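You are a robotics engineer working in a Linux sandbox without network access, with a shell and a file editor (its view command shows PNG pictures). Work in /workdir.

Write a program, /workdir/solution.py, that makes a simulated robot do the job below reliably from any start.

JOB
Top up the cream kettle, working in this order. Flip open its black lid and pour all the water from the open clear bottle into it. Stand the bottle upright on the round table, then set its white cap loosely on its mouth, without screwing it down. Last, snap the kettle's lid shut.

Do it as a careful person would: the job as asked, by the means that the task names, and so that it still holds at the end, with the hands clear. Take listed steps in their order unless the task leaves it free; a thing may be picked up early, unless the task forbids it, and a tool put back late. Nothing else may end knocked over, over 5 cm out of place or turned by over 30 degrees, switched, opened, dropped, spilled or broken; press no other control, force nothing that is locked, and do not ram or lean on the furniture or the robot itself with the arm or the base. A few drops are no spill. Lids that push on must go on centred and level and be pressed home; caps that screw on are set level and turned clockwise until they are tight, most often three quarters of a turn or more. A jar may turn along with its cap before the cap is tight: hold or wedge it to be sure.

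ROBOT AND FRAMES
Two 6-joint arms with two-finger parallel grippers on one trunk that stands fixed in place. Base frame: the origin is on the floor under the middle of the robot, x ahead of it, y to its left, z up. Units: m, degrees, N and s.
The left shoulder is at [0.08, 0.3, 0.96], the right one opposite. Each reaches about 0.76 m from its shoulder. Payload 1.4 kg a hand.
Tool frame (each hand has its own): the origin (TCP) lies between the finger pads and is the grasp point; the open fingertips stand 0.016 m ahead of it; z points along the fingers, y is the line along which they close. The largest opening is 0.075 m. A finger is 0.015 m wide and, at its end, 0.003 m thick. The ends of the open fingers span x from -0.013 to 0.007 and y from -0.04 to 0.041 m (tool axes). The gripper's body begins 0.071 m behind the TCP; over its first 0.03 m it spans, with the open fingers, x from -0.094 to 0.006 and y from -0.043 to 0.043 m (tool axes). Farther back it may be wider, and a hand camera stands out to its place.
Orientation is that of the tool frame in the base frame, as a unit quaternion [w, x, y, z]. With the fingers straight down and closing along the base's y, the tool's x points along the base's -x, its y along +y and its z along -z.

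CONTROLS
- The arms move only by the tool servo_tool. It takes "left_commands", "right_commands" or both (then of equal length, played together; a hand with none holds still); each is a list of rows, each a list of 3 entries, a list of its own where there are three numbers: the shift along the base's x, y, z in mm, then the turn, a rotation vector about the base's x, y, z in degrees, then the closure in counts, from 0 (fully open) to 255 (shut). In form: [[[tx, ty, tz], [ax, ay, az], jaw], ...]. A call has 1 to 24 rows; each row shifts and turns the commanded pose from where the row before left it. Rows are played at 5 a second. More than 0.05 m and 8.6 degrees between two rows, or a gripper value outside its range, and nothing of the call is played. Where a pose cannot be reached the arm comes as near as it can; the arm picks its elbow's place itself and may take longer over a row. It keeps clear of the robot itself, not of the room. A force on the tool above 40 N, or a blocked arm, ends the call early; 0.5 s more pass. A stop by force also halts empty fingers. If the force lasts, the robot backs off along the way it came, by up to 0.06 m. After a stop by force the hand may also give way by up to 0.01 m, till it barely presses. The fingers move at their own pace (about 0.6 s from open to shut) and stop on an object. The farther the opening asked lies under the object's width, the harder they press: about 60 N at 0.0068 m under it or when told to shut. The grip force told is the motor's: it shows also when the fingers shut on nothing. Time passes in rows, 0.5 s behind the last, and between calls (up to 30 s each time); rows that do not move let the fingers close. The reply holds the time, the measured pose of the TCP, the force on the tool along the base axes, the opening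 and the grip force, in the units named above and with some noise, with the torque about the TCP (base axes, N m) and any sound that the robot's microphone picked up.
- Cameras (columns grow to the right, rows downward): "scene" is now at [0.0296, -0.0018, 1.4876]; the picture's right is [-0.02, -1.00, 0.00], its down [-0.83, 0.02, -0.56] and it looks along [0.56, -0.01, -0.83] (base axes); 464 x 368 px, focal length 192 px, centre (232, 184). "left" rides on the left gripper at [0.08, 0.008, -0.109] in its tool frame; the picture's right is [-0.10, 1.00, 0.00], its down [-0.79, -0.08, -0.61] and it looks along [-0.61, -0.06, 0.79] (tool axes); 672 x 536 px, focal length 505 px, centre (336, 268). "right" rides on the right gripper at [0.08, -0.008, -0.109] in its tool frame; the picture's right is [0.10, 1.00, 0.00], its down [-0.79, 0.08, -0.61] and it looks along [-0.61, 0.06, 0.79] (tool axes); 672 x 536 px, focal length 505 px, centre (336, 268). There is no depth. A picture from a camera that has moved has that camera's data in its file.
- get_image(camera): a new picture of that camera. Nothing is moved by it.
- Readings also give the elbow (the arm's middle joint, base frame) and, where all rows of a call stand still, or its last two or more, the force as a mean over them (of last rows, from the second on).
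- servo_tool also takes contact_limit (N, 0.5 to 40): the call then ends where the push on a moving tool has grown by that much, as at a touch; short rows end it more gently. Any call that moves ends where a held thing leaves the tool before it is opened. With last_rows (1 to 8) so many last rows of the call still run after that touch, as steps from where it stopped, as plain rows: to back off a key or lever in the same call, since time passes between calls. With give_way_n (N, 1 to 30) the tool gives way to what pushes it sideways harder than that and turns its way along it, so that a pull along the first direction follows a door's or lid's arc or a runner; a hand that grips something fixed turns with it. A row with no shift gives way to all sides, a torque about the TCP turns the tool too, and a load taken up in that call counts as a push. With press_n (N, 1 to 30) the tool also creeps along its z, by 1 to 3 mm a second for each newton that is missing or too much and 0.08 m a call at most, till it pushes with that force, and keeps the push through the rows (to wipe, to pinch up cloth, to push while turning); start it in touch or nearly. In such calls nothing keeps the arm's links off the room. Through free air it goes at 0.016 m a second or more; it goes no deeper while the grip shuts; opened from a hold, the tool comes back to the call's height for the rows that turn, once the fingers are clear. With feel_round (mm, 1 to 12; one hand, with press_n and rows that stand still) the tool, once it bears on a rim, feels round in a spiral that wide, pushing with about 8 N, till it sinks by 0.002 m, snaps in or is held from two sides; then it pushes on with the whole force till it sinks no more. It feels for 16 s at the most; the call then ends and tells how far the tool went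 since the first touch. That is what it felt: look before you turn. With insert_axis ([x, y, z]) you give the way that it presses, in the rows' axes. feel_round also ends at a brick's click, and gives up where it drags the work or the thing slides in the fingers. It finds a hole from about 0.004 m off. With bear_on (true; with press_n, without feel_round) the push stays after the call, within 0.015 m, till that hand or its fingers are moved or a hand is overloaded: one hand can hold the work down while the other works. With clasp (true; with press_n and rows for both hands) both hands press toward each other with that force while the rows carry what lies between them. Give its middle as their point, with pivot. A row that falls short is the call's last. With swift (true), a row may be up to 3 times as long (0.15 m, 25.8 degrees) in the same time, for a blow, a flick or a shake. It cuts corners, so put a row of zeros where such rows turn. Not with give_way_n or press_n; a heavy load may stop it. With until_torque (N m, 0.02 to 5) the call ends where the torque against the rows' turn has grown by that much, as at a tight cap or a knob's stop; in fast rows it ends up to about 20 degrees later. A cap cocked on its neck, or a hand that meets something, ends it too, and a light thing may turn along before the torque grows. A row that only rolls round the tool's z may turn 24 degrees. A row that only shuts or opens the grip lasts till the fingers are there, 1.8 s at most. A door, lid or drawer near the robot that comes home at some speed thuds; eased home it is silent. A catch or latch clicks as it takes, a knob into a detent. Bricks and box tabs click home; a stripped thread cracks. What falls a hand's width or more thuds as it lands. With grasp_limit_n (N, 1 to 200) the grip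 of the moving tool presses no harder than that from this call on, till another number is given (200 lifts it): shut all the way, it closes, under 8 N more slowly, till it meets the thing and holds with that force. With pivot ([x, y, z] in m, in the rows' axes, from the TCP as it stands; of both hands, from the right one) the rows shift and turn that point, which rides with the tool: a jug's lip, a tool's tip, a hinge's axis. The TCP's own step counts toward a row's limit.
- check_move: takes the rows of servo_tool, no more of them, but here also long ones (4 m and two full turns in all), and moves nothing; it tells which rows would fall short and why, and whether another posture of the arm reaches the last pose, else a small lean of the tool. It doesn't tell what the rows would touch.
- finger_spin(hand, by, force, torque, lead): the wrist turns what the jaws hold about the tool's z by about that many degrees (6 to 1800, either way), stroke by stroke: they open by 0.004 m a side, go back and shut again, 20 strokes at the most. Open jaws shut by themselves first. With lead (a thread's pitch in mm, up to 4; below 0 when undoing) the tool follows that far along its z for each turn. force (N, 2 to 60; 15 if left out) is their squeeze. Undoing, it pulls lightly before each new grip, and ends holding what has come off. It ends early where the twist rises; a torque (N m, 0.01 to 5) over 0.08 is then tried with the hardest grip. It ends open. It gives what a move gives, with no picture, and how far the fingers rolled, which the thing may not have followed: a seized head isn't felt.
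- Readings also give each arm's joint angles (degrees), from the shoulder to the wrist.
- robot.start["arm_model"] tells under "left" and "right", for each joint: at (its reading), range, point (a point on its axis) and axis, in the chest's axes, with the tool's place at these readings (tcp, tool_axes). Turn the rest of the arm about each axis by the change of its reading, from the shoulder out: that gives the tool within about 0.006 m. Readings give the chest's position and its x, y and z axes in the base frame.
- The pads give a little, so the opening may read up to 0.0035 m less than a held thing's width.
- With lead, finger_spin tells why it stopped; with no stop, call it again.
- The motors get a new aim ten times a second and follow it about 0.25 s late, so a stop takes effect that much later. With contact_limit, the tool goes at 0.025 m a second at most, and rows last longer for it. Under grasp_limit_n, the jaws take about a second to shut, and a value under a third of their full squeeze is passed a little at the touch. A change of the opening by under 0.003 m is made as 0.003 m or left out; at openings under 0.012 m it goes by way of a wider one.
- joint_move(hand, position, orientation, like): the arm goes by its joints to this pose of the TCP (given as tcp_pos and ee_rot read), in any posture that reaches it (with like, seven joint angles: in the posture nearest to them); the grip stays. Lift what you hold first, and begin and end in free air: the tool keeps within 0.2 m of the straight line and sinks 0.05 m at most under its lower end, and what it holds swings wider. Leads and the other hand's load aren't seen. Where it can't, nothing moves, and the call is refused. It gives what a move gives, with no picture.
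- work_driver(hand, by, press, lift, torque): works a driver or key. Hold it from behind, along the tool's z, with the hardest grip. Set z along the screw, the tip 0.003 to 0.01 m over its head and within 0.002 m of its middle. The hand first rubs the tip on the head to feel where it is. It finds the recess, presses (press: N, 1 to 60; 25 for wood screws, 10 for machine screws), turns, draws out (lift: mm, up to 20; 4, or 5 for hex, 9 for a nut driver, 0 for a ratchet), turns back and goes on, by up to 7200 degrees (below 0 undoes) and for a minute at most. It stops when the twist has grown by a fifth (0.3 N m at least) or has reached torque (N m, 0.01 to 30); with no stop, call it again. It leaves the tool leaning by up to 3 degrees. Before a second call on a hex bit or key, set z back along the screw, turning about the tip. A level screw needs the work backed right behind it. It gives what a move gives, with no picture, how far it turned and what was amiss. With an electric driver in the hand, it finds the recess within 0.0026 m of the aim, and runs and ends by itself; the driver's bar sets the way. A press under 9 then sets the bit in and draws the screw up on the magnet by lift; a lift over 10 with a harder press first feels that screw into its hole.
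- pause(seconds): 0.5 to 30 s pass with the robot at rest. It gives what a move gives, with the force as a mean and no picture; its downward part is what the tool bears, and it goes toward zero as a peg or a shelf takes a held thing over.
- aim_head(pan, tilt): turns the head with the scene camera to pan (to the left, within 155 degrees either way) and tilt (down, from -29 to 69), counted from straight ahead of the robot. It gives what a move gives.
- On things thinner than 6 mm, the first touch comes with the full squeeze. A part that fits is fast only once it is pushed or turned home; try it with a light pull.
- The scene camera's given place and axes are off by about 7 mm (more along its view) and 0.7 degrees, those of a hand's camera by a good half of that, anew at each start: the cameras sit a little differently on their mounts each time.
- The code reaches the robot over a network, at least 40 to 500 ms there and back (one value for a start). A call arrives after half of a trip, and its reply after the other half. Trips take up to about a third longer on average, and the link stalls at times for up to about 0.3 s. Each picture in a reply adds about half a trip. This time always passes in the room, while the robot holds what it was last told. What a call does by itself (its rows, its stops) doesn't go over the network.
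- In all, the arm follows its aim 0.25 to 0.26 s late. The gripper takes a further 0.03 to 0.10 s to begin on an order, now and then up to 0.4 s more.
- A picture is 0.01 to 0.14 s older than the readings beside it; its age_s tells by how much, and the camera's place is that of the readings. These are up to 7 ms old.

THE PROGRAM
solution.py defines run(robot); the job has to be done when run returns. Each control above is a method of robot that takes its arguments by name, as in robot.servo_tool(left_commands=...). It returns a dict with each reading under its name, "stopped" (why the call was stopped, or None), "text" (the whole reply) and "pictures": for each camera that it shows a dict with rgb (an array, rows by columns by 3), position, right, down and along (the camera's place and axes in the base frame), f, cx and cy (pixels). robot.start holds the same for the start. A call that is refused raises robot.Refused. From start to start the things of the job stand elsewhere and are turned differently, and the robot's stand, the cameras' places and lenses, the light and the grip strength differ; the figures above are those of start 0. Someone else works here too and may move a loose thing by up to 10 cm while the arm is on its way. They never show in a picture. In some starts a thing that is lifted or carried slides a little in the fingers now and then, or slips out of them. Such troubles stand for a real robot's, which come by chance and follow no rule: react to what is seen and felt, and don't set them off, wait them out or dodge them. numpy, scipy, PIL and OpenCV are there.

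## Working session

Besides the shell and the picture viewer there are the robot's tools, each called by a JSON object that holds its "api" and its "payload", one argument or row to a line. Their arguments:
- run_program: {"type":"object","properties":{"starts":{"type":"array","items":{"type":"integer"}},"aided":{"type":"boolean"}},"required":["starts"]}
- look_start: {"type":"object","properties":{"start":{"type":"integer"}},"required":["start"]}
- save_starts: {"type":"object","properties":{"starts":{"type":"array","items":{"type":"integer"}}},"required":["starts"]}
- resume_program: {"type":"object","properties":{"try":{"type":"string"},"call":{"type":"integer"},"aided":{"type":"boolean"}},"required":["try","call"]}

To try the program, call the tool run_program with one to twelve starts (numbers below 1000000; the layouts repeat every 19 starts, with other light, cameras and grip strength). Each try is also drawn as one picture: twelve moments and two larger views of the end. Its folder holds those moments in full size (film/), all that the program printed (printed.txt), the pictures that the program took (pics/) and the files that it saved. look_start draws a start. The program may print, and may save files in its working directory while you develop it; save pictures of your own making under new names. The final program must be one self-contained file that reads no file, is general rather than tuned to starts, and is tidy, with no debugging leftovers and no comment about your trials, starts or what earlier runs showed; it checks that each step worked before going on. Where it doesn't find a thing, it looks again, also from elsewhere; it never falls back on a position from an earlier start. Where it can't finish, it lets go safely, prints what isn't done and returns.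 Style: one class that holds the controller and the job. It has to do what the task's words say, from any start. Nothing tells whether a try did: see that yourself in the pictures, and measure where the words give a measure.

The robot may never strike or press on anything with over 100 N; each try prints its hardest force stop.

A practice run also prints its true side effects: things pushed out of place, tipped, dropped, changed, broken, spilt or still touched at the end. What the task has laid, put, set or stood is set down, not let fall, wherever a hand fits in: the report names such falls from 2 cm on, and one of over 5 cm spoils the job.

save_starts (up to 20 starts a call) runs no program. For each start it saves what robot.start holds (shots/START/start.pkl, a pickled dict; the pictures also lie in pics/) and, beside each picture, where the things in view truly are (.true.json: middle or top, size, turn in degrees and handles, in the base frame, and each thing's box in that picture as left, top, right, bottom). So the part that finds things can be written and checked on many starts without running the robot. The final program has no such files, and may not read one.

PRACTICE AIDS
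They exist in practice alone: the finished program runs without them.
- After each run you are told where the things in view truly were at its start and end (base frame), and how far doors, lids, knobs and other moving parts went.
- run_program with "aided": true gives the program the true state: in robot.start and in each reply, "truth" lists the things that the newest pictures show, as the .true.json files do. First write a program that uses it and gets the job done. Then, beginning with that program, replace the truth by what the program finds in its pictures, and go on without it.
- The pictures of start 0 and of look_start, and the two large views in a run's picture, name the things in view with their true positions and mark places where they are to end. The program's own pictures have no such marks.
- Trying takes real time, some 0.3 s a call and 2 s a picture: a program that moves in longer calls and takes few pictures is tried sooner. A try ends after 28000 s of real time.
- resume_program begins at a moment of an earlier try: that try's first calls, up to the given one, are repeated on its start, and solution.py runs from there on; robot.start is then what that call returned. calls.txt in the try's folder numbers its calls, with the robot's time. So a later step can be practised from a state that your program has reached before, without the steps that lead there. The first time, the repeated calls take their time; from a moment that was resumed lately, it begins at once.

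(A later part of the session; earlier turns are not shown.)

```bash
cd /workdir; cat src/c_move.py
```

```text
    # ------------------------------------------------------------ planning and moving

    def solve(self, hand, poses):
        """The true joint angles for true tool poses, and the room that they leave."""
        q, room = inverse(hand, poses @ inv(self.mean[hand + "_slack"]))
        read = q - np.degrees(self.mean[hand + "_joints"])
        return q, np.minimum(room, np.minimum(read - LOWEST, HIGHEST - read).min(-1))

    def whim(self, count):
        """Chance merit that makes each new attempt at a step differ from the last."""
        return np.random.default_rng(self.attempt).uniform(0, 0.25 * min(self.attempt, 3), count)

    def held(self, hand):
        return next((name for name, holder in self.holder.items() if holder == hand), None)

    def free_hand(self, point=None):
        """A hand that holds nothing; of two, the one nearer to the point, or else to the kettle."""
        point = self.pose("kettle")[:3, 3] if point is None else point
        return min((hand for hand in SIDE if not self.held(hand)), key=lambda hand: norm(point - arm_base(hand)))

    def balls(self, hand):
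        """The balls that fill a hand and what it holds, in its tool frame."""
        balls, name = hand_balls(self.state[hand + "_width"]), self.held(hand)
        return np.vstack([balls, carried(name, self.mean[name])]) if name else balls

    def clearance(self, hand, q, balls, ignore=(), moved=None):
        """How near an arm comes to anything, for each of its postures."""
        poses, other = {**self.frames(), **(moved or {})}, OTHER[hand]
        centres, radii = arm_balls(hand, q, balls)
        x, y, z = np.moveaxis(centres, -1, 0)
        far_links = np.arange(len(radii)) > 5
        gaps = [poses["table"][0, 3] + WALL - x, np.maximum.reduce([x - STAND[0], np.abs(y) - STAND[1], z - STAND[2]]),
                np.hypot(x, y) - MAST_RADIUS,
                np.where(far_links, norm(centres - arm_base(hand), axis=-1) - SHOULDER_RADIUS, np.inf)]
        gaps += [distance_to(name, apply(inv(poses[name]), centres))
                 for name in self.known + ["knob"] * ("lid" in self.known)
                 if name not in ignore and self.holder.get(name) not in SIDE]
        return np.minimum((np.minimum.reduce(gaps) - radii).min(-1), gaps_between(
            (centres, radii), arm_balls(other, self.true_joints(other), self.balls(other))) - 0.008)

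    def play(self, hand, commands, **options):
        """Play poses, given as the arm reads them, as rows."""
        for first in range(0, len(commands), 24):
            poses = np.concatenate([[self.command[hand]], commands[first:first + 24]])
            turns = np.degrees(untwist(poses[1:] @ inv(poses[:-1]))[:, 3:])
            rows = [[shift.tolist(), spin.tolist(), self.jaw[hand]]
                    for shift, spin in zip(1000 * np.diff(poses[:, :3, 3], axis=0), turns)]
            before = self.read[hand]
            self.note(self.robot.servo_tool(**{hand + "_commands": rows}, **options))
            distance, angle = apart(before, self.read[hand])
            self.loosen(hand, np.exp(-distance / 0.15 - angle / 40))
            self.command[hand] = poses[-1]
            self.heard += str(self.state.get("heard") or "")
            if self.state["stopped"]:
                # The command is now the pose at the stop, from which a loaded arm has sunk again.
                way = np.concatenate([[self.read[hand]], between(self.read[hand], poses[-1], 0.001)])
                self.command[hand] = way[int(0.45 * len(way) * self.sagged(hand))]
                raise Failure(f"the {hand} hand was stopped ({self.state['stopped']})")
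            if "out of reach" in self.state["text"] or np.greater(apart(poses[-1], self.read[hand]), (0.1, 20)).any():
                q = inverse(hand, self.read[hand])[0]
                self.command[hand] = forward(hand, q - self.sag(hand, q))
                raise Failure(f"the {hand} hand has fallen short")

    def sagged(self, hand):
        """Whether the last call was stopped because the arm hung too far under its command."""
        return self.load[hand] > 1.5 and "blocked" in str(self.state["stopped"])

    def wait(self, seconds):
        self.note(self.robot.pause(seconds=seconds))

    def sag(self, hand, q):
        """How far the joints give under the weight in the hand."""
        return self.load[hand] * COMPLIANCE * levers(hand, q)

    def lag(self, hand, q):
        """How far the true joint angles are expected to lie from the commanded ones."""
        return np.degrees(self.mean[hand + "_joints"]) + self.trim[hand] + self.sag(hand, q)

    def posture(self, hand):
        """The true joint angles that the arm has been told to take."""
        q = inverse(hand, self.command[hand])[0]
        return q + self.lag(hand, q)

    def aim(self, hand):
        """The true pose that the tool has been told to take."""
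        return forward(hand, self.posture(hand)) @ self.mean[hand + "_slack"]

    def shortfall(self, hand):
        """How far the joints lie from where they were expected."""
        return inverse(hand, self.read[hand])[0] + np.degrees(self.mean[hand + "_joints"]) - self.posture(hand)

    def weigh(self, hand):
        """Update the weight in a hand from how far its arm sags."""
        arms = levers(hand, self.joints(hand))
        self.load[hand] = np.clip(self.load[hand] + arms @ self.shortfall(hand) / (arms @ (COMPLIANCE * arms)), -1, 6)
        return self.load[hand]

    def follow(self, hand, path, step=0.035, degrees=7.0):
        """Move through true joint angles, starting and ending gently."""
        path = np.vstack([inverse(hand, self.command[hand])[0], path - self.lag(hand, path - self.lag(hand, path))])
        poses = forward(hand, path)
        distance, angle = apart(poses[:-1], poses[1:])
        effort = np.r_[0, np.cumsum(np.maximum(distance / step, angle / degrees) + 1e-6)]
        count = int(effort[-1] + 3)
        speeds = np.minimum(np.minimum(np.arange(count), np.arange(count)[::-1]) / 3 + 1 / 3, 1)
        marks = effort[-1] * np.cumsum(speeds) / speeds.sum()
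        self.play(hand, forward(hand, np.array([np.interp(marks, effort, joint) for joint in path.T]).T))

    def sweep(self, hand, poses, step=0.01, degrees=4.0):
        """Move the tool straight from one true pose to the next."""
        poses = [self.aim(hand), *poses]
        path, room = self.solve(hand, np.concatenate([between(a, b) for a, b in zip(poses, poses[1:])]))
        if room.min() < min(0, room[0] - 1):
            raise Failure("a move is out of reach")
        self.follow(hand, path, step, degrees)

    def settle(self, hand, goal, within=0.002, tries=3):
        """Make up for the friction of the joints until the tool is at a true pose."""
        for _ in range(tries):
            distance, angle = apart(self.pose(hand), goal)
            if distance < within and angle < 1:
                break
            self.trim[hand] = np.clip(self.trim[hand] + 0.8 * self.shortfall(hand), -3, 3)
            self.sweep(hand, [goal])

    def nudge(self, hand, shift, spin=np.zeros(3)):
        """Shift and turn the tool's aim a little, along and about the base's axes."""
        aim = self.aim(hand)
        self.sweep(hand, [frame(aim[:3, 3] + shift, Rotation.from_rotvec(spin).as_matrix() @ aim[:3, :3])])

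    def back_off(self, hand):
        """Draw a hand that is close to something back or up, whichever clears it better."""
        balls = self.balls(hand)
        if self.clearance(hand, self.true_joints(hand), balls) < 0.025:
            up, back = np.array([(0.005, 0.07), (0.025, 0.06), (0.045, 0.03), (0.05, 0)][3 * bool(self.held(hand)):]).T
            ways = frame(up[:, None] * Z) @ self.pose(hand) @ frame(-back[:, None] * Z)
            q, room = self.solve(hand, ways)
            if room.max() > 0:
                self.sweep(hand, [ways[np.argmax(self.clearance(hand, q, balls) - (room <= 0))]], 0.012)

    def grip(self, hand, opening, force=200):
        self.jaw[hand] = int(round(255 * (1 - opening / OPENING)))
        self.play(hand, [self.command[hand]] * 2, grasp_limit_n=force)
        return self.state[hand + "_width"]

    def stretch(self, hand, a, b, upright):
        """Postures from a to b, and the room that they leave."""
        if upright:
            return self.solve(hand, between(*forward(hand, [a, b]) @ self.mean[hand + "_slack"], 0.015, 5))
        count = int(np.abs(b - a).max() / 2.5) + 2
        return a + (b - a) * np.linspace(0, 1, count)[1:, None], np.full(count - 1, 99.0)

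    def detours(self, hand, ends, wanted):
        """Clear postures to go by: some strewn about the straight way, then the ends raised and drawn in."""
        random = np.random.default_rng(self.attempt)
        share, size = random.uniform(size=(2, 1500))
        line = between(*ends, 0.005, 2)
        strewn = line[(share * len(line)).astype(int)]
        shifts = (random.normal(size=(1500, 3)) * 0.12 + [-0.03, 0, 0.1]) * size[:, None]
        if not self.held(hand):
            strewn = strewn @ turn(Y, random.normal(size=1500) * 30 * size)
        strewn = frame(strewn[:, :3, 3] + shifts, (turn(Z, random.normal(size=1500) * 30 * size) @ strewn)[:, :3, :3])
        straighten, up, back = grid((0, 1), np.arange(0.04, 0.36, 0.05), (0, 0.1, 0.2))[..., None]
        outward = unit((ends[:, :3, 3] - arm_base(hand)) * [1, 1, 0])
        spins = turn(Z, straighten * (bearing(outward) - bearing(np.cross(ends[:, :3, 1], Z))))
        drawn_in = frame(ends[:, :3, 3] + up[..., None] * Z - back[..., None] * outward, (spins @ ends)[..., :3, :3])

        def free(poses):
            q, room = self.solve(hand, poses)
            q = q[room > 5][:400]
            return q[self.clearance(hand, q, self.balls(hand)) > wanted] if len(q) else q

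        vias = free(strewn)
        vias = vias[np.argsort(norm(vias[:, None] - inverse(hand, ends)[0], axis=2).sum(1))]
        vias = vias[np.unique(np.geomspace(1, len(vias), 40).astype(int)) - 1] if len(vias) else vias
        return [*vias, *free(drawn_in.reshape(-1, 4, 4))]

    def route(self, hand, goal):
        """A clear path to the joint angles, on which a held thing stays upright.

        Where the straight way is barred, ways grow from both ends through the detours until two meet."""
        start, balls = self.posture(hand), self.balls(hand)
        gaps, ends = self.clearance(hand, np.array([start, goal]), balls), forward(hand, [start, goal])

        def extend(ways, via, wanted):
            for way in ways:
                path, room = self.stretch(hand, way[-1], via, self.held(hand))
                distance, angle = apart(forward(hand, path)[:, None], ends)
                needed = np.minimum((gaps - 0.004 + 0.15 * distance + 0.0003 * angle).min(-1), wanted)
                if room.min() >= 1 and (self.clearance(hand, path, balls) > needed).all():
                    return [np.vstack([way, path])]
            return []

        for wanted in (0.04, 0.025, 0.015):
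            for way in extend([start[None]], goal, wanted):
                return way[1:]
            vias, trees = self.detours(hand, ends, wanted), ({-1: start[None]}, {-1: goal[None]})
            for branching, (i, via) in product((False, True, True), enumerate(vias)):
                for tree in [tree for tree in trees if i not in tree]:
                    ways = sorted(tree.values(), key=lambda way: norm(way[-1] - via))[:2] if branching else [tree[-1]]
                    tree.update((i, way) for way in extend(ways, via, wanted))
                if all(i in tree for tree in trees):
                    return np.vstack([trees[0][i][1:], trees[1][i][-2::-1]])
        raise Failure(f"the {hand} hand has no clear way")

    def travel(self, hand, goal):
        path = self.route(hand, self.solve(hand, goal)[0])
        self.trim[hand] = np.zeros(6)
        self.follow(hand, path, *((0.022, 5) if self.held(hand) else (0.04, 7.5)))

    def park(self, hand):
        if np.abs(self.posture(hand) - PARKED[hand]).max() > 6:
            self.travel(hand, forward(hand, PARKED[hand]))

    def viewpoints(self, hand, point, distance, name, across):
        """Clear tool poses from which the hand's camera sees a point, best across a direction; the handiest first."""
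        yaw, pitch, away, row = grid(range(-60, 61, 12), range(35, 90, 8), (1, 1.25, 1.6), (130, 190))
        tools = tool_pose(np.zeros(3), bearing(point - arm_base(hand)) + yaw, pitch)
        cameras = tools @ self.given[hand] @ self.mean[hand + "_mount"]
        sight = unit(cameras[:, :3, 2] + cameras[:, :3, 1] * (row[:, None] - 268) / 505)
        eyes = point - sight * distance * away[:, None]
        tools[:, :3, 3] = eyes - cameras[:, :3, 3]
        q, room = self.solve(hand, tools)
        cost = (np.abs(q - self.posture(hand)).max(1) / 200 + np.abs(pitch - 67) / 60 + 2 * (away - 1)
                + 2 * np.abs(sight @ across) + 30 * np.maximum([0.23, TABLE_TOP + 0.11] - eyes[:, ::2], 0).sum(1))
        cost, usable = cost + self.whim(len(cost)), np.flatnonzero(room > 8)
        usable = usable[self.clearance(hand, q[usable], self.balls(hand)) > 0.04]
        rays = point - sight[usable, None] * distance * np.linspace(0.15, 1, 15)[:, None]
        for other in self.standing():
            if other != name:
                cost[usable] += 2 * (distance_to(other, apply(inv(self.pose(other)), rays)) < 0.03).any(1)
        if len(usable):
            other = OTHER[hand]
            arm = arm_balls(other, self.true_joints(other), hand_balls(OPENING))
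            cost[usable] += 2 * np.clip(1 - gaps_between((rays[:, 2:], np.zeros(13)), arm) / 0.03, 0, 1)
        return tools[usable[np.argsort(cost[usable])]]

    def look_at(self, hand, name, point, distance, choice=0, radius=0.13, across=np.zeros(3)):
        """Look at a point with a hand's camera; tells whether the thing was seen."""
        places = self.viewpoints(hand, point, distance, name, across)
        if not len(places):
            return False
        self.travel(hand, places[min(choice, len(places) - 1)])
        return self.look(hand, name, radius).get(name, 0) > FOUND[name] - 0.05

    def inspect(self, hand, name, height, distance):
        """Look at a thing with a hand's camera, from other places if it doesn't show."""
        for attempt in range(3):
            point = apply(self.pose(name), height * Z)
            if self.look_at(hand, name, point, distance * (1 + 0.2 * attempt), 12 * attempt):
                return
        raise Failure(f"the {name} is not to be seen")

    def unmoved(self, name, planned):
        """The pose of a thing, provided that it is still about where a plan took it to be."""
        distance, angle = apart(planned, self.pose(name))
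        if distance > 0.02 or angle > 10:
            raise Failure(f"the {name} has been moved")
        return self.pose(name)

    def approach(self, name, plan, steps):
        """Close in on a plan's grasp, looking from each of the distances on the way."""
        hand, grasp = plan.hand, plan.poses[1]
        for back in [*steps, 0]:
            goal = self.unmoved(name, plan.base) @ grasp @ frame(-back * Z)
            if back == steps[0]:
                self.travel(hand, goal)
            else:
                self.sweep(hand, [goal], 0.01)
                self.settle(hand, goal, *((0.003, 1) if back else (0.002, 3)))
            if back and not set(parts(name)) & set(self.look(hand, name)):
                raise Failure(f"the {name} is not in front of the hand")
```

```bash
cd /workdir; sed -n 1,330p src/d_job.py
```

```text
    # ------------------------------------------------------------ finding the things

    def survey(self):
        """Lift the hands out of the view, then find the table and the things on it."""
        if not self.known:
            for hand in SIDE:
                self.match(self.picture(hand), [hand])
                self.sweep(hand, [tool_pose(self.pose(hand)[:3, 3] + [-0.03, 0.04 * SIDE[hand], 0.1], 0, 80)], 0.04, 7)
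                self.follow(hand, self.stretch(hand, self.posture(hand), PARKED[hand], False)[0])
        for pan, tilt in ((0, 50), (-15, 42), (15, 58)):
            self.note(self.robot.aim_head(pan=pan, tilt=tilt))
            view, self.known, scores = self.picture("scene"), [], []
            for name in FOUND:
                found = self.search(view, name, (0.6, 0, 0) if name == "table" else self.mean["table"][:3, 3], 0.3)
                self.stand(name, found.place, 15)
                scores.append(found.score / FOUND[name])
            self.set_lid(0)
            if min(scores[:2]) > 0.8:
                self.match(view, self.known)
                return self.find()
        raise Failure("the table with the kettle is not to be seen")

    def find(self):
        """Make sure of the standing things with the hands' cameras, searching the whole table if need be."""
        corners = self.pose("table")[:3, 3] + np.insert(arc(0, 0.17, 210, 510, 6), 2, 0, 1)
        for name in self.standing():
            for attempt, corner in enumerate([None, None, *corners]):
                point = apply(self.pose(name), EXTENT[name][0]) if corner is None else corner
                hand = self.free_hand(point)
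                if not self.held(OTHER[hand]):
                    self.park(OTHER[hand])
                if self.look_at(hand, name, point, 0.34, 12 * (attempt == 1), 2 * TABLE_RADIUS):
                    break
            else:
                raise Failure(f"the {name} is not to be found")

    def find_again(self):
        """Anything may have been moved, so the head looks over the table before the hands go near."""
        view = self.picture("scene")
        for name in self.standing():
            self.follow_up(view, name, 2 * TABLE_RADIUS)
        self.find()

    # ------------------------------------------------------------ the lid

    def ranked(self, hand, poses, base, merit, gap, strict=True):
        """Plans (poses in a base frame, postures, merit) for those ways that the arm can go, the best first."""
        q, room = self.solve(hand, poses)
        usable = np.flatnonzero(room.min(1) > (3 if strict else -6))
        if not len(usable):
            return []
        poses, q, room, gaps = inv(base) @ poses[usable], q[usable], room[usable].min(1), gap(q[usable])
        merit = (merit - self.whim(len(merit)))[usable] + np.minimum(room / 15, 1) + 2 * np.minimum(gaps, 1)
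        return [SimpleNamespace(hand=hand, base=base, poses=poses[i], q=q[i], merit=merit[i], row=usable[i])
                for i in np.argsort(-merit) if gaps[i] > 0.3 or not strict]

    def knob_plans(self, hand, last, pivots):
        """Ways to pinch the knob and turn with the lid up to an angle."""
        kettle = self.pose("kettle")
        knob, share = apply(kettle, KNOB), np.linspace(0, 1, int(last / 12) + 2)
        yaw, pitch, pivot = grid(range(-72, 73, 6), range(8, 60, 6), pivots)
        lids = kettle @ lid_turn(last * share)
        pinches = tool_pose(knob, bearing(knob - arm_base(hand)) + yaw[:, None],
                            np.maximum(pitch[:, None] + pivot[:, None] * share, 6)) @ frame((0.001, 0, -0.007))
        poses = lids @ inv(kettle) @ pinches
        away = frame(0.015 * lids[-1, :3, 2]) @ poses[:, -1:] @ frame(-0.06 * Z)
        poses = np.concatenate([poses[:, :1] @ frame(-0.06 * Z), poses, away], 1)
        lids, balls = lids[[0, *range(len(share)), -1]], hand_balls(0.05)
        return self.ranked(
            hand, poses, kettle, -np.abs(pitch - 26) / 100 - np.abs(pivot) / 60 - np.abs(yaw) / 500,
            lambda q: self.clearance(hand, q, balls[balls[:, 2] < -0.03], ["knob"], {"lid": lids}).min(1) / 0.015)

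    def push_plans(self, hand, angles, points, backs, clear):
        """Ways to keep the shut fingertips at points that ride with the lid; the first poses touch nothing."""
        kettle, balls = self.pose("kettle"), hand_balls(0)
        yaw, pitch, roll, which = grid(range(-60, 61, 10), (5, 15, 25, 40), range(-90, 91, 45), range(len(points)))
        lids = kettle @ lid_turn(np.array(angles))
        tips = (lids @ frame(points[which.astype(int)]))[..., :3, 3]
        poses = tool_pose(tips, bearing(kettle[:3, 3] - arm_base(hand)) + yaw[:, None], pitch[:, None], roll[:, None])
        moved = {"lid": lids, "knob": lids}

        def gap(q):
            return np.minimum.reduce([self.clearance(hand, q, balls, ["lid", "knob"]).min(1) / 0.012,
                                      self.clearance(hand, q, balls[balls[:, 2] < -0.045], (), moved).min(1) / 0.012,
                                      self.clearance(hand, q, balls, (), moved)[:, :clear].min(1) / 0.007])

        return self.ranked(hand, poses @ frame(-(0.016 + np.array(backs))[:, None] * Z), kettle,
                           -np.abs(roll) / 900 - np.abs(yaw) / 500 - np.abs(points[which.astype(int), 0, 1]) * 5, gap)

    def plan_opening(self):
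        """One hand turns the lid all the way if it can; else it lifts the lid for the other to push."""
        options = [SimpleNamespace(merit=plan.merit + 0.3, pull=plan, push=None)
                   for hand in SIDE for plan in self.knob_plans(hand, LID_OPEN + 8, (0, 15, 30, 45, 60))[:1]]
        for hand, lift in product(SIDE, (35, 45)) if all(option.merit < 2.8 for option in options) else ():
            points = np.array([[(-0.015, y, LID_PLUG - under) for under in (0.018, 0.018, 0.012, 0.008, 0.006, 0.012)]
                               for y in (0, -0.02, 0.02)])
            pushes = self.push_plans(OTHER[hand], (lift, lift, 57, 70, LID_OPEN + 6, LID_OPEN), points,
                                     (0.06, 0, 0, 0, 0, 0.06), 2)[:100]
            for plan in self.knob_plans(hand, lift, (0,))[:30] if pushes else ():
                balls = arm_balls(OTHER[hand], np.array([push.q[:2] for push in pushes]), hand_balls(0))
                gaps = np.min([gaps_between(balls, arm_balls(hand, q, hand_balls(0.05))) for q in plan.q[-2:]], (0, 2))
                options += [SimpleNamespace(merit=plan.merit + push.merit + 2 * min(gap / 0.03, 1) - 5,
                                            pull=plan, push=push) for push, gap in zip(pushes, gaps) if gap > 0.012]
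        option = best(options, "the lid is out of reach")
        return option.pull, option.push

    def lid_is_open(self, hand):
        """Look for the raised lid, by turns with a hand's camera and the head's."""
        for attempt in range(4):
            self.set_lid(LID_OPEN)
            point = apply(self.pose("kettle"), 0.17 * Z)
            if attempt % 2 or not self.look_at(hand, "kettle", point, 0.33, 12 * attempt):
                self.park(hand)
                self.look("scene", "kettle")
            self.set_lid(LID_OPEN, 1)
            fitted = self.fit(self.view, ["lid"])
            if fitted.counts["lid"] >= 40 and not 0.25 < fitted.scores["lid"] < 0.37:
                self.set_lid(LID_OPEN * (fitted.scores["lid"] > 0.3))
                return self.lid_angle() > 0
        self.set_lid(LID_OPEN)
        raise Failure("the lid is not to be seen")

    def open_lid(self):
        if self.lid_angle() > 0 and self.lid_is_open(self.free_hand()):
            return
        pull, push = self.plan_opening()
        hand = pull.hand
        if push:
            self.park(hand)
            self.inspect(push.hand, "kettle", 0.12, 0.34)
        self.park(OTHER[hand])
        self.inspect(hand, "kettle", 0.12, 0.34)
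        self.approach("kettle", pull, (0.07, 0.03))
        kettle = self.pose("kettle")
        if not 0.017 < self.grip(hand, 0, 20) < 0.028:
            raise Failure("the knob is not between the fingers")
        self.set_lid(apart(pull.poses[1], pull.poses[-2])[1] if push else LID_OPEN)
        self.sweep(hand, kettle @ pull.poses[2:-1])
        if push:
            self.settle(hand, kettle @ pull.poses[-2], 0.003, 2)
            if self.state[hand + "_width"] < 0.012:
                raise Failure("the knob has slipped from the fingers")
            self.grip(push.hand, 0)
            self.travel(push.hand, kettle @ push.poses[0])
            self.settle(push.hand, kettle @ push.poses[0], 0.003, 1)
            self.sweep(push.hand, kettle @ push.poses[1:2])
            self.settle(push.hand, kettle @ push.poses[1], 0.003, 1)
        self.grip(hand, 0.05)
        self.sweep(hand, kettle @ pull.poses[-1:], 0.015)
        if push:
            self.park(hand)
            self.set_lid(LID_OPEN)
            self.sweep(push.hand, kettle @ push.poses[2:-1], 0.008)
            self.sweep(push.hand, kettle @ push.poses[-1:], 0.015)
            self.grip(push.hand, OPENING)
        self.grip(hand, OPENING)
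        self.doubt("kettle", (2, 2, 0, 0, 0, 1))
        if not self.lid_is_open((push or pull).hand):
            raise Failure("the lid has not stayed open")

    def shut_lid(self):
        """Push the lid past its balance, from where it snaps shut by itself."""
        top = LID_DOME[-1, 1]
        points = np.array([[(x, y, top + above) for above in (0.025, 0.004, 0.002, 0.004, 0.05)]
                           for x, y in ((-0.025, -0.025), (-0.025, 0.025), (-0.012, -0.04), (-0.012, 0.04))])
        for hand in SIDE:
            self.park(hand)
        plan = best([plan for hand in SIDE for plan in self.push_plans(
            hand, (LID_OPEN, LID_OPEN, 68, 52, 52), points, (0, 0, 0, 0, 0.03), 1)[:1]], "the open lid is out of reach")
        hand = plan.hand
        if not self.lid_is_open(hand):
            return
        kettle = self.unmoved("kettle", plan.base)
        self.grip(hand, 0)
        self.travel(hand, kettle @ plan.poses[0])
        self.settle(hand, kettle @ plan.poses[0], 0.003, 1)
        self.heard = ""
        self.sweep(hand, kettle @ plan.poses[1:], 0.008)
        self.set_lid(0 if "click" in self.heard else LID_OPEN)
        self.grip(hand, OPENING)
        if self.lid_is_open(hand):
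            raise Failure("the lid is still open")

    # ------------------------------------------------------------ picking up and setting down

    def grasp_plans(self, hand, name, place, grasp, ignore=(), strict=True):
        """Ways to reach a grasp on a round thing at a place, from behind and from above."""
        yaw, balls = np.arange(-75.0, 76, 5), hand_balls(OPENING)
        heading = bearing(place[:3, 3] - arm_base(hand)) + yaw - bearing(grasp[:3, 2])
        grasps = frame(place[:3, 3]) @ turn(Z, heading) @ grasp
        poses = np.stack([grasps @ frame(-0.09 * Z), grasps, frame(0.05 * Z) @ grasps], 1)

        def gap(q):
            return np.minimum(self.clearance(hand, q, balls, [name, "table", *ignore]),
                              self.clearance(hand, q, balls[balls[:, 2] < -0.035], [name, *ignore])).min(1) / 0.02

        return self.ranked(hand, poses, place, -(yaw / 90) ** 2, gap, strict)

    def take(self, hand, name, force):
        """Shut the fingers on a round thing, which centres it between them; then it rides with the hand."""
        if abs(self.grip(hand, 0, force) - WIDTH[name] + 0.001) > 0.005:
            raise Failure(f"the {name} is not between the fingers")
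        hold = inv(self.pose(hand)) @ self.pose(name)
        self.holder[name] = hand
        self.put(name, frame(hold[:3, 3] * [1, 0, 1]) @ turn(Y, bearing(hold[[2, 0], 2])), (2, 1, 2, 0.7, 1.5, 0))

    def lost(self, name):
        return self.state[self.holder[name] + "_width"] < WIDTH[name] - 0.009

    def check_hold(self, name):
        if self.lost(name):
            raise Failure(f"the {name} has slipped from the fingers")

    def lift(self, name, weight):
        hand = self.holder[name]
        self.load[hand] = weight
        self.sweep(hand, [frame(0.06 * Z) @ self.pose(hand)])
        self.check_hold(name)

    def allow_for_sliding(self, name):
        self.doubt(name, (3, 0.5, 5, 0.7, 4, 0), inv(self.mean[name])[:3, 3])

    def carry_pose(self, name, place, height=0.0):
        """The pose of the tool that puts a held thing at a height over a place."""
        return frame(height * Z) @ place @ inv(self.mean[name])

    def hover(self, name, place, height, within):
        """Bring a held thing down to a height over a place, steering it on the way, unless it meets something.

        It never goes back up, as the joints' friction would then throw it off."""
        hand, stalled = self.holder[name], 0.0
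        for _ in range(12):
            goal, tool = self.carry_pose(name, place, height), self.pose(hand)
            shift, spin = goal[:3, 3] - tool[:3, 3], untwist(goal @ inv(tool))[3:]
            if stalled > 0.018 or shift[2] > -0.003 and norm(shift[:2]) < within and norm(spin) < np.radians(1.5):
                break
            down = np.clip(-0.55 * shift[2], 0, 0.012)
            self.nudge(hand, [*0.8 * shift[:2], -down], 0.6 * spin)
            stalled = stalled + down if tool[2, 3] - self.pose(hand)[2, 3] < 0.001 else 0.0

    def lower(self, name, place):
        """Let a held thing down on a place until it sinks no more, and take the pressure off again."""
        hand, stalls, height = self.holder[name], 0, self.pose(name)[2, 3] - place[2, 3]
        while stalls < (1 if height < 0.003 else 4):
            if height < -0.02:
                raise Failure(f"the {name} finds no support")
            aside = (place - self.pose(name))[:2, 3] * (height > 0.011)
            self.nudge(hand, [*0.7 * aside, -0.0035])
            before, height = height, self.pose(name)[2, 3] - place[2, 3]
            stalls = stalls + 1 if before - height < 0.001 else 0
        self.check_hold(name)
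        self.nudge(hand, 0.0035 * stalls * Z)

    def let_go(self, name, support=None):
        """Open the fingers and back away from a thing that rests on the table or on a support."""
        hand, pose = self.holder[name], self.pose(name)
        self.holder[name], self.load[hand] = support, 0.0
        if support:
            self.put(name, inv(self.pose(support)) @ pose, (2, 2, 2, 3, 3, 0))
        else:
            self.stand(name, pose, 4)
        self.grip(hand, OPENING)
        self.sweep(hand, [frame(0.01 * Z) @ self.pose(hand) @ frame(-0.075 * Z)], 0.012)

    def free_spot(self, name):
        """A place on the table for a held thing that leaves room for what is still to do."""
        hand, offsets = self.holder[name], grid(*[np.linspace(-0.165, 0.165, 12)] * 2, [0]).T
        spots = self.pose("table")[:3, 3] + offsets
        gaps = np.array([distance_to(other, apply(inv(self.pose(other)), spots + 0.01 * Z))
                         for other in self.standing()])
        reach = np.array([norm((spots - arm_base(side))[:, :2], axis=1) for side in (hand, *SIDE)])
        merit = (2 * np.minimum(gaps / 0.14, 1).sum(0) - 2 * np.abs(reach - 0.5).sum(0) - self.whim(len(spots))
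                 - 30 * np.maximum(reach.min(0) - 0.58, 0) - 20 * np.maximum(norm(offsets, axis=1) - 0.18, 0))
        roomy, options = [i for i in np.argsort(-merit) if gaps[:, i].min() > 0.055], []
        for i in roomy[:10] + roomy[10:50:2]:
            for plan in self.grasp_plans(hand, name, frame(spots[i]), inv(self.mean[name]), strict=False)[:1]:
                capping = self.cap_plans(frame(spots[i] + CAP_SEAT * Z)) if name == "bottle" else []
                plan.merit += merit[i] + max((pick.merit for pick in capping), default=0)
                options.append(plan)
        plan = best(options, f"there is no free place for the {name}")
        return plan.base @ plan.poses[1] @ self.mean[name]

    def set_down(self, name, place=None):
        """Stand a held thing on the table; it is over the place already if one is given."""
        hand = self.holder[name]
        if place is None:
            place = self.free_spot(name)
            self.travel(hand, self.carry_pose(name, place, 0.06))
            self.weigh(hand)
            if name == "bottle":
                self.watch_bottle()
        self.hover(name, place, 0.012, 0.005)
        self.lower(name, place)
        self.let_go(name)

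    # ------------------------------------------------------------ the bottle

    def pour_plan(self, hand, grasp):
        """The best way to tip the bottle, held at a grasp in its frame, with its lip over the kettle's mouth."""
        kettle, random = self.pose("kettle"), np.random.default_rng(0)
        balls = np.vstack([hand_balls(WIDTH["bottle"]), carried("bottle", inv(grasp))])
        low, high = np.array([(-80, 80), (-140, 140), (-60, 60), (-60, 60), (-0.018, 0.018), (0, 0.03), (114, 126)]).T
        tries, share = random.uniform(low, high, (3000, 7)), np.array([0, 0, 0.2, 0.65, 0.85, 1])
        for spread in (0.1, 0.06, 0.04, 0.02, 0):
            yaw, spin, swing, roll, aside, rise, last = tries.T[..., None]
            tilts = POUR[:, 0] + (last - POUR[-1, 0]) * [0, 0, 0, 0, 0.5, 1]
            lips = np.stack(np.broadcast_arrays(-POUR[:, 1], aside * share, KETTLE_RIM + POUR[:, 2] + rise * share), -1)
            heading = bearing(kettle[:3, 3] - arm_base(hand)) + yaw - spin + swing * share
            bottles = (frame(kettle[:3, 3]) @ turn(Z, heading) @ frame(lips) @ turn(Y, tilts)
                       @ frame((-MOUTH_RADIUS, 0, -BOTTLE_HEIGHT))
                       @ turn(Z, spin + roll * share - bearing(grasp[:3, 2])))
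            cost = np.square([swing / 130, roll / 130, aside / 0.035, rise / 0.07, (126 - last) / 22]).sum(0)
            way = norm(bottles[:, 0, :2, 3] - self.pose("bottle")[:2, 3], axis=1)
            plans = self.ranked(hand, bottles @ grasp, kettle, -cost[:, 0] - way,
                                lambda q: self.clearance(hand, q, balls, ["bottle"]).min(1) / 0.018, spread < 0.05)
            if not plans:
                return None
            fittest = tries[[plan.row for plan in plans[:12]]]
            tries = np.repeat(fittest, 300 // len(fittest), 0)
            tries += random.normal(size=tries.shape) * spread * (high - low)
            tries = np.vstack([fittest, np.clip(tries, low, high)])
        return plans[0]

    def pick_bottle(self):
        """Take the bottle with the hand and at the height that suit the pouring best."""
        options = []
        for hand in SIDE:
            self.park(hand)
        for hand, (pitch, height) in product(SIDE, BOTTLE_GRASPS):
```

```bash
cd /workdir; sed -n 330,800p src/d_job.py
```

```text
        for hand, (pitch, height) in product(SIDE, BOTTLE_GRASPS):
            grasp = tool_pose(height * Z, 0, pitch) @ frame(-0.006 * Z)
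            for plan in self.grasp_plans(hand, "bottle", self.pose("bottle"), grasp)[:1]:
                pouring = self.pour_plan(hand, grasp)
                plan.merit += 2 * (pouring.merit if pouring else 0) - 10 * height
                options.append(plan)
        plan = best(options, "the bottle is out of reach")
        self.inspect(plan.hand, "bottle", 0.09, 0.33)
        self.approach("bottle", plan, (0.09, 0.05))
        self.take(plan.hand, "bottle", 30)
        hold, place = self.mean["bottle"], self.pose("bottle")
        self.lift("bottle", 3.0)
        self.watch_bottle()
        if apart(hold, self.mean["bottle"])[0] > 0.016:
            self.set_down("bottle", frame(place[:3, 3]) @ turn(Z, bearing(place[:2, 0])))
            raise Failure("the bottle has slid in the fingers")

    def watch_bottle(self):
        """Measure with the free hand's camera how the bottle sits in the fingers."""
        self.check_hold("bottle")
        watcher = self.free_hand()
        self.allow_for_sliding("bottle")
        for attempt in range(3):
            point = apply(self.pose("bottle"), 0.08 * Z)
            if self.look_at(watcher, "bottle", point, 0.3 + 0.06 * attempt, 12 * attempt):
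                break
        self.park(watcher)

    def bring_to_kettle(self):
        """Hold the bottle upright at the start of a way to pour; gives the poses of that way."""
        hand = self.holder["bottle"]
        for attempt in range(4):
            plan = self.pour_plan(hand, inv(self.mean["bottle"]))
            if not plan:
                self.set_down("bottle")
                raise Failure(f"the {hand} hand cannot pour from this grasp")
            hold = self.mean["bottle"]
            self.travel(hand, plan.base @ plan.poses[0])
            self.weigh(hand)
            self.settle(hand, plan.base @ plan.poses[0], 0.005, 1)
            if not attempt:
                self.watch_bottle()
            seen, kettle = self.look("scene", "kettle"), self.pose("kettle")
            if "kettle" not in seen:
                self.inspect(OTHER[hand], "kettle", 0.12, 0.34)
                self.park(OTHER[hand])
            if np.less([apart(plan.base, kettle), apart(hold, self.mean["bottle"])], (0.012, 6)).all():
                return self.pose("kettle") @ plan.poses @ hold @ inv(self.mean["bottle"])
        raise Failure("the kettle does not keep its place")

    def tip_bottle(self, poses):
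        """Tip the bottle slowly, making up for the weight that it loses, and bring it upright again."""
        hand, done = self.holder["bottle"], [poses[0]]
        try:
            for pose in np.concatenate([poses[1:2], *[between(a, b, 1, 9) for a, b in zip(poses[1:], poses[2:])]]):
                done.append(pose)
                try:
                    self.sweep(hand, [pose], 0.01, 2.5)
                except Failure:
                    if not self.sagged(hand):
                        raise
                    continue
                self.wait(0.8)
                self.weigh(hand)
            self.wait(4)
            return self.pose(hand)
        finally:
            self.sweep(hand, done[-2::-1], 0.02, 6)

    def pour(self):
        if not self.holder["bottle"]:
            self.pick_bottle()
        tipped = self.tip_bottle(self.bring_to_kettle())
        self.watch_bottle()
        if lean(tipped @ self.mean["bottle"]) < 110:
            raise Failure("the bottle has not been tipped far enough")

    def stand_bottle(self):
        hand = self.holder["bottle"]
        if hand:
            self.set_down("bottle")
        self.inspect(hand or self.free_hand(), "bottle", 0.09, 0.3)

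    # ------------------------------------------------------------ the cap

    def seat(self):
        """Where the cap's foot rests when it sits loosely on the bottle."""
        return self.pose("bottle") @ frame(CAP_SEAT * Z)

    def cap_plans(self, seat):
        """Ways to pick the cap up from which it can be set on a seat."""
        picks, ignore = [], ["bottle"] if self.holder["cap"] else []
        for hand, pitch in product(SIDE, (50, 58, 66, 74)):
            grasp = tool_pose(0.0015 * Z, 0, pitch) @ frame(-CAP_PINCH)
            for pick in self.grasp_plans(hand, "cap", self.pose("cap"), grasp, ignore)[:1]:
                for put in self.grasp_plans(hand, "cap", seat, grasp, ["bottle"])[:1]:
                    pick.merit += put.merit - abs(pitch - 66) / 60
                    picks.append(pick)
        return picks

    def pick_cap(self):
        for hand in SIDE:
            self.park(hand)
        plan = best(self.cap_plans(self.seat()), "the cap is out of reach")
        hand = plan.hand
        self.inspect(hand, "cap", 0.01, 0.25)
        self.approach("cap", plan, (0.08, 0.035))
        self.look(hand, "cap")
        self.take(hand, "cap", 10)
        self.look(hand, "cap")
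        self.lift("cap", 0.0)

    def cap_is_seated(self):
        offset = inv(self.seat()) @ self.pose("cap")
        return norm(offset[:2, 3]) < 0.01 and abs(offset[2, 3]) < 0.005 and lean(offset) < 7

    def watch_cap(self):
        """The hand's own camera tells the cap's distance poorly, so the free hand's looks from the side."""
        watcher, cap = self.free_hand(), self.pose("cap")
        self.doubt("cap", (2.5, 0, 1.5, 0, 0, 0))
        self.look_at(watcher, "bottle", apply(cap, -0.02 * Z), 0.24, across=cap[:3, 0])
        self.park(watcher)

    def put_cap_on(self):
        hand, bottle = self.holder["cap"], self.pose("bottle")
        plan = best(self.grasp_plans(hand, "cap", self.seat(), inv(self.mean["cap"]), ["bottle"], False),
                    "the bottle's mouth is out of reach")
        spin = turn(Z, bearing((plan.poses[1] @ self.mean["cap"])[:2, 0]))
        self.travel(hand, self.carry_pose("cap", self.seat() @ spin, 0.06))
        self.allow_for_sliding("cap")
        for height, within in ((0.04, 0.003), (0.027, 0.0015), (0.018, 0.001)):
            if not {"bottle", "cap"} <= set(self.look(hand, "bottle")):
                raise Failure("the cap and the bottle are not both in view")
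            if height < 0.02:
                self.watch_cap()
            self.unmoved("bottle", bottle)
            self.hover("cap", self.seat() @ spin, height, within)
        self.lower("cap", self.seat())
        if not self.cap_is_seated():
            raise Failure("the cap does not go on")

    def cap_bottle(self):
        """A cap that has gone on is never lifted again: the bottle would come with it."""
        if not self.cap_is_seated():
            if self.holder["cap"] not in SIDE:
                self.pick_cap()
            self.put_cap_on()
        hand = self.holder["cap"] if self.holder["cap"] in SIDE else self.free_hand()
        if self.held(hand):
            self.let_go("cap", "bottle")
        self.inspect(hand, "cap", 0.0, 0.22)
        if not self.cap_is_seated():
            raise Failure("the cap sits askew")

    # ------------------------------------------------------------ the job

    def withdraw(self):
        """Note what has slipped from the fingers, and get the hands out of the way."""
        self.wait(1)
        for hand in SIDE:
            name = self.held(hand)
            if name and self.lost(name):
                self.stand(name, self.pose(name), 20)
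                self.holder[name], self.load[hand] = None, 0.0
            elif name == "cap" and self.cap_is_seated():
                self.let_go("cap", "bottle")
            if not self.held(hand):
                self.grip(hand, OPENING)
            self.back_off(hand)
        for hand in SIDE:
            if not self.held(hand):
                self.park(hand)

    def run(self):
        steps = [(self.survey, "find the kettle, the bottle and its cap"), (self.open_lid, "open the kettle's lid"),
                 (self.pour, "pour the water into the kettle"), (self.stand_bottle, "stand the bottle on the table"),
                 (self.cap_bottle, "set the cap on the bottle"), (self.shut_lid, "shut the kettle's lid")]
        for index, (step, text) in enumerate(steps):
            for self.attempt in range(8):
                try:
                    if self.attempt:
                        self.withdraw()
                        if index:
                            self.find_again()
                    step()
                    break
                except (Failure, ValueError, self.robot.Refused) as trouble:
                    print(f"Trying to {text}: {trouble}.")
            else:
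                print("Not done: " + "; ".join(text for _, text in steps[index:]) + ".")
                break
        else:
            print("The kettle is topped up and shut, and the bottle stands on the table with its cap on.")
        self.finish()

    def finish(self):
        """Set down whatever is still held and leave the hands clear."""
        try:
            self.withdraw()
            for name in filter(None, map(self.held, SIDE)):
                self.set_down(name)
            self.withdraw()
        except (Failure, ValueError, self.robot.Refused) as trouble:
            print(f"The hands could not be cleared: {trouble}.")
```

```bash
cd /workdir/dev; for f in ed.py all.py hooks.py res.py r1.py fake.py moved.py t22.py p1.py; do echo "=== $f"; cat $f; done
```

```text
=== ed.py
def edit(name,*pairs):
    p='/workdir/src/'+name if '/' not in name else name;s=open(p).read()
    for a,b in zip(pairs[::2],pairs[1::2]):
        assert s.count(a)==1,(s.count(a),a)
        s=s.replace(a,b)
    open(p,'w').write(s)
def method(name,meth,new):
    import re
    p='/workdir/src/'+name;s=open(p).read()
    m=re.search(r'^    def '+meth+r'\(.*?(?=^    def |^    # ---|^    @|\Z)',s,re.S|re.M);assert m,meth
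    tail='\n' if m.end()<len(s) and new else ''
    open(p,'w').write(s[:m.start()]+new.lstrip('\n')+tail+s[m.end():])
=== all.py

def run(robot):
    Dev(robot).run()
=== hooks.py


# ======== dev hooks
import pickle, time, os
np.set_printoptions(precision=3, suppress=True, linewidth=160)
def truth_of(tr):
    T={t['name']:t for t in tr};o={}
    if 'second bistro table top' in T: o['table']=frame(T['second bistro table top']['top'])
    if 'kettle lid' in T and 'kettle' in T:
        l=T['kettle lid'];o['kettle']=frame(l['pivot'][:2]+[.72])@turn(Z,T['kettle']['yaw'])@frame(-HINGE*X)
    for k,n in (('bottle','berry squeeze bottle'),('cap','berry squeeze bottle cap')):
        if n in T:o[k]=frame(T[n]['centre'][:2]+[T[n]['foot_top_z'][0]])
    return o
class Spy:
    def __init__(s,robot): s.robot=robot;s.start=robot.start;s.Refused=robot.Refused;s.n=0;s.truth={};s.pic=None;s.take(robot.start);s.log=open('trace.txt','w')
    def take(s,r):
        for t in r.get('truth') or []: s.truth[t['name']]=t
    def __getattr__(s,k):
        def f(**kw):
            r=getattr(s.robot,k)(**kw);s.n+=1;s.take(r)
            if k=='get_image': s.pic=r['pictures'][kw['camera']];s.say(f"#{s.n} pic {kw['camera']}")
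            else:
                h='left' if 'left_commands' in kw or kw.get('hand')=='left' else 'right';rows=kw.get(h+'_commands',[])
                extra=[l for l in r['text'].split('\n') if not any(w in l for w in ('_tcp_pos','_ee_rot','_ft_','_width','_grip_force','_joint','_elbow','chest','head pan','clock','joints allow','truth','mean force'))]
                s.say(f"#{s.n} t{r['clock']:.1f} {k} {h} n{len(rows)} p{np.array(r[h+'_tcp_pos'])} F{np.array(r[h+'_ft_force'])} T{np.array(r[h+'_ft_torque'])} w{r[h+'_width']} g{r[h+'_grip_force']} {r['stopped'] or ''} {r.get('heard','')} {' / '.join(extra)[:300]}")
            return r
        return f
    def say(s,*a): print(*a,file=s.log,flush=True)
class Dev(KettleJob):
    def __init__(s,robot,resume=None):
        if resume: s.robot=Spy(robot);s.restore('/workdir/runs/'+resume+'.pkl')
        else: super().__init__(Spy(robot))
    def say(s,*a): s.robot.say(*a)
    def dump(s): return pickle.loads(pickle.dumps({k:v for k,v in s.__dict__.items() if k not in('robot','snaps')}))
    def mark(s,tag):
        d=s.dump();d['n']=s.robot.n;d['truth']=s.robot.truth;pickle.dump(d,open(f'state_{tag}.pkl','wb'));s.say('==',tag,'after call',s.robot.n)
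    def restore(s,path):
        d=pickle.load(open(path,'rb'));s.robot.n=d.pop('n');s.robot.truth.update(d.pop('truth',{}));s.attempt=0;s.load={h:0. for h in SIDE};s.trim={h:np.zeros(6) for h in SIDE};s.__dict__.update(d)
    def picture(s,camera):
        v=super().picture(camera);s.view=None;s.snap=None
        pickle.dump((s.dump(),camera,s.robot.pic,list(s.robot.truth.values())),open(f'snap_{s.robot.n:03d}.pkl','wb'))
        s.robot.view=v;return v
    def draw(s):
        v=s.robot.view;m=s.marks(v,s.frames(),s.known);k=2 if v.camera=='scene' else 1
        im=cv2.resize(np.array(s.robot.pic['rgb'],np.uint8),None,fx=k,fy=k,interpolation=cv2.INTER_CUBIC)
        for u,d in zip(m.pixels,m.dark): cv2.circle(im,tuple(int(round((x+.5)*k-.5)) for x in u),1,(255,0,0) if d else (0,0,255),-1)
        cv2.imwrite(f'ov_{s.robot.n:03d}_{v.camera}.jpg',im[...,::-1])
    def look(s,camera,*a,**k):
        b=s.frames();r=super().look(camera,*a,**k);P=s.frames();tr=truth_of(s.robot.truth.values())
        s.say('   look',camera,a,' '.join(f'{n}:{x:.2f}' for n,x in r.items()),'| jump',*[f'{n} {apart(b[n],P[n])[0]*1000:.1f}/{apart(b[n],P[n])[1]:.1f}' for n in [camera]*(camera in SIDE)+s.known if apart(b[n],P[n])[0]>.001],'| err',*[f'{n}{((P[n][:3,3]-tr[n][:3,3])*1000).round()}' for n in s.known if n in tr and n!='table'],f'lid {s.lid_angle():.1f}',s.robot.truth.get('kettle lid',{}).get('now',''))
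        s.draw();return r
    def off(s,hand,goal,tag=''):
        s.say('   off',tag,untwist(inv(goal)@s.pose(hand))*[1000,1000,1000,57.3,57.3,57.3],'base',(s.pose(hand)[:3,3]-goal[:3,3])*1000)
    def plan_opening(s):
        t=time.time();r=super().plan_opening();s.say('   plan',[(p.hand,round(p.merit,2),p.q[1].round(),p.q[-2].round()) for p in r if p],'%.1fs'%(time.time()-t));return r
    def settle(s,hand,goal,*a,**k):
        s.off(hand,goal,'before');super().settle(hand,goal,*a,**k);s.off(hand,goal,'after')
    def fix(s):
        tr=truth_of(s.robot.truth.values())
        for n in ('bottle','cap'):
            if n in tr and norm(s.mean[n][:3,3]-tr[n][:3,3])>.03: s.say('FIX',n);s.stand(n,tr[n],10)
def traced(name,mark=False):
    def f(s,*a,**k):
        t=time.time();s.say('>>',name,*[x for x in a if isinstance(x,str)])
        try: r=getattr(KettleJob,name)(s,*a,**k)
        except Exception as e: s.say('!!',name,repr(e));raise
        s.say('<<',name,r if isinstance(r,(bool,np.bool_,float)) else '','%.1fs'%(time.time()-t))
        if mark: s.mark(name+str(s.robot.n))
        return r
    setattr(Dev,name,f)
for _n in 'survey open_lid pick_bottle bring_to_kettle pour stand_bottle pick_cap cap_bottle shut_lid withdraw'.split(): traced(_n,True)
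for _n in 'find lid_is_open weigh set_down'.split(): traced(_n)
def _pp(s,hand,grasp):
    t=time.time();r=KettleJob.pour_plan(s,hand,grasp);s.say('   pour_plan',hand,grasp[2,3].round(3),r and round(r.merit,2),'%.1fs'%(time.time()-t));return r
Dev.pour_plan=_pp
def _seat(s):
    r=KettleJob.cap_is_seated(s);m=inv(s.seat())@s.pose('cap');s.say('   seat',m[:3,3]*1000,lean(m),r);return r
Dev.cap_is_seated=_seat
def _wb(s):
    a=s.mean['bottle'];KettleJob.watch_bottle(s);g=inv(s.mean['bottle']);s.say('   hold change',untwist(inv(a)@s.mean['bottle'])*[1000,1000,1000,57.3,57.3,57.3],'grasp',g[:3,3],'tilt',lean(s.pose('bottle')),s.robot.truth.get('berry squeeze bottle',{}).get('tilt'))
Dev.watch_bottle=_wb
def _nd(s,hand,shift,*a):
    KettleJob.nudge(s,hand,shift,*a);n=s.held(hand)
    if n=='cap': m=inv(s.seat())@s.pose('cap');s.say('   cap at',m[:3,3]*1000,'%.1f'%lean(m))
    elif n: m=s.pose(n);s.say('   z %.1f lean %.1f'%(1000*(m[2,3]-.72),lean(m)))
Dev.nudge=_nd
def _play(s,hand,commands,**k):
    try: KettleJob.play(s,hand,commands,**k)
    finally:
        c=commands[-1];d,a=apart(c,s.read[hand]);q=inverse(hand,c)[0]
        if d>.012 or s.state['stopped']: s.say('      lag %.1f mm %.1f deg'%(d*1000,a),(s.read[hand][:3,3]-c[:3,3])*1000,'q',q.round(),'dq',(s.joints(hand)-q).round(1))
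Dev.play=_play
=== res.py

def run(robot):
    import glob
    p=np.array(robot.start['right_tcp_pos']);best_=None
    for f in glob.glob('/workdir/runs/%s_*/state_*.pkl'%RUN):
        d=pickle.load(open(f,'rb'));e=abs(d['state']['clock']-robot.start['clock'])+100*norm(np.array(d['state']['right_tcp_pos'])-p)+100*norm(np.array(d['state']['left_tcp_pos'])-robot.start['left_tcp_pos'])
        if best_ is None or e<best_[0]: best_=e,f
    print(best_)
    j=Dev(robot,best_[1][14:-4])
    STEPS(j)
=== r1.py
RUN='030'
FORCE=200
def STEPS(j):
    hand=j.holder['bottle']
    if FORCE!=30: print('w',j.grip(hand,0,FORCE),j.state[hand+'_grip_force'])
    plan=j.pour_plan(hand,inv(j.mean['bottle']));poses=plan.base@plan.poses
    ow=j.wait
    def wait(t):
        ow(t);j.robot.get_image(camera='scene');b=j.robot.truth['berry squeeze bottle']
        print('exp tilt %.1f true %s w %.4f g %.1f'%(lean(j.pose('bottle')),b['tilt'],j.state[hand+'_width'],j.state[hand+'_grip_force']),'err',((apply(j.pose('bottle'),.0875*Z)-b['centre'])*1000).round())
    j.wait=wait
    j.tip_bottle(poses);wait(1)
=== fake.py
"""kinematic dry run: fake.py first last [perturb]"""
from sim import *
class Fake(KettleJob):
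    def lag(s,hand,q): return 0*q
    def weigh(s,hand): return 0
    def wait(s,t): pass
    def survey(s): pass
    def find_again(s): s.find()
    def play(s,hand,commands,**k):
        for c in commands[::3]:
            s.minroom=min(s.minroom,inverse(hand,c)[1])
        place(s,hand,inverse(hand,commands[-1])[0])
    def grip(s,hand,opening,force=200):
        w=opening if opening else {20:.023,30:.0616,10:.0536}.get(force,0);s.state[hand+'_width']=w;return w
    def look(s,camera,target=None,radius=0): return {n:1. for n in s.known}
    def lid_is_open(s,hand):
        s.look_at(hand,'kettle',apply(s.pose('kettle'),.17*Z),.33)
        s.set_lid(LID_OPEN*(s.phase!='shut2'));s.phase=s.phase.replace('shut1','shut2');return s.lid_angle()>0
    def shut_lid(s): s.phase='shut1';super().shut_lid()
    def lower(s,name,pl): s.sweep(s.holder[name],[frame((pl-s.pose(name))[:3,3])@s.pose(s.holder[name])])
def variant(k,perturb):
    tr=layout(k%19);rng=np.random.default_rng(k)
    while perturb and k>=19:
        n=rng.choice(['kettle','bottle','cap']);t=dict(tr);a=rng.uniform(0,6.28);d=rng.uniform(.04,.1)
        t[n]=frame([d*np.cos(a),d*np.sin(a),0])@t[n]
        D=lambda a,b:distance_to(a,apply(inv(t[a]),t[b][:3,3]+.03*Z))
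        if norm((t[n]-t['table'])[:2,3])<(.21 if n=='kettle' else .26) and D('kettle','bottle')>.05 and D('kettle','cap')>.045 and D('bottle','cap')>.045: return t,n
    return tr,''
if __name__=='__main__':
  import io,contextlib
  for k in eval(sys.argv[1]):
    tr,n=variant(k,1);j=make(tr,Fake);j.phase='';j.minroom=99;j.robot.Refused=KeyboardInterrupt;t=time.process_time();o=io.StringIO()
    with contextlib.redirect_stdout(o): j.run()
    L=o.getvalue().strip().split('\n');ok=L[-1].startswith('The kettle is')
    print('ok  ' if ok else 'FAIL',k,n,'%.0fs'%(time.process_time()-t),'room %.0f'%j.minroom,*[tr[x][:2,3].round(2) for x in('kettle','bottle','cap')],round(bearing(tr['kettle'][:2,0])),{l[10:]:L.count(l) for l in L if l.startswith('Trying')},flush=True)
=== moved.py
from snap import *
for d in sorted(glob.glob('/workdir/runs/02[348]_*')+glob.glob('/workdir/runs/0[3-9]*')):
    last={};out=[]
    for f in sorted(glob.glob(d+'/snap_*.pkl')):
        j=Off(f);tr=truth_of(j.truth)
        for n in ('kettle','bottle','cap'):
            if j.holder.get(n): last.pop(n,None)
            elif n in tr:
                if n in last and norm(last[n]-tr[n][:3,3])>.012: out.append((f[-7:-4],n,((tr[n][:3,3]-last[n])*1000).round()))
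                last[n]=tr[n][:3,3]
    print(d[14:],out)
=== t22.py
from sim import *
for k in range(19):
    tr=layout(k);j=make(tr);j.set_lid(LID_OPEN);o=[]
    for hand,(pitch,height) in product(SIDE,BOTTLE_GRASPS):
        grasp = tool_pose(height * Z, 0, pitch) @ frame(-0.006 * Z)
        for plan in j.grasp_plans(hand,'bottle',j.pose('bottle'),grasp)[:1]:
            p=j.pour_plan(hand,grasp)
            if p:
                T=p.base@p.poses;B=T@inv(grasp);tq=np.abs((np.cross(B[:,:3,2],Z)*T[:,:3,1]).sum(1))[1:4].max()*(height-.05)
                o.append((plan.merit+2*p.merit-10*height,hand,height,p.merit,tq,j.solve(hand,T)[1].min(),lean(B[-1])))
    o.sort(reverse=True);print(k,*['| %.2f %s h%.3f pour %.2f lever %.3f room %.0f last %.0f'%x for x in o[:2]])
=== p1.py

def run(robot):
    j=KettleJob(robot);rng=np.random.default_rng(0);out=[]
    for hand in SIDE:
        j.sweep(hand, [tool_pose(j.pose(hand)[:3, 3] + [-0.03, 0.04 * SIDE[hand], 0.1], 0, 80)], 0.04, 7)
        j.follow(hand, j.stretch(hand, j.posture(hand), PARKED[hand], False)[0])
    hand='left';j.known=[];j.mean['table']=frame([.6,0,.72])
    q0=inverse(hand,j.command[hand])[0]
    while len(out)<500:
        q=rng.uniform([-100,-70,60,-85,-75,-100],[60,50,172,85,75,100])
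        c,r=arm_balls(hand,q,hand_balls(OPENING));P=forward(hand,q)
        if c[8:,0].min()>.25 or P[0,3]<0.05 or j.clearance(hand,q,hand_balls(OPENING))<0.015 or apart(forward(hand,inverse(hand,P)[0]),P)[0]>1e-4 or abs(inverse(hand,P)[0]-q).max()>1: continue
        path=q0+(q-q0)*np.linspace(0,1,21)[:,None];poses=forward(hand,path)
        turns = np.degrees(untwist(poses[1:] @ inv(poses[:-1]))[:, 3:])
        rows = [[shift.tolist(), spin.tolist(), 0] for shift, spin in zip(1000 * np.diff(poses[:, :3, 3], axis=0), turns)]
        try: t=robot.check_move(left_commands=rows)['text']
        except robot.Refused as e: t='REFUSED '+str(e)
        out.append((path,t))
        if len(out)<8: print(q.round(),t[:400])
    pickle.dump(out,open('probe.pkl','wb'))
```

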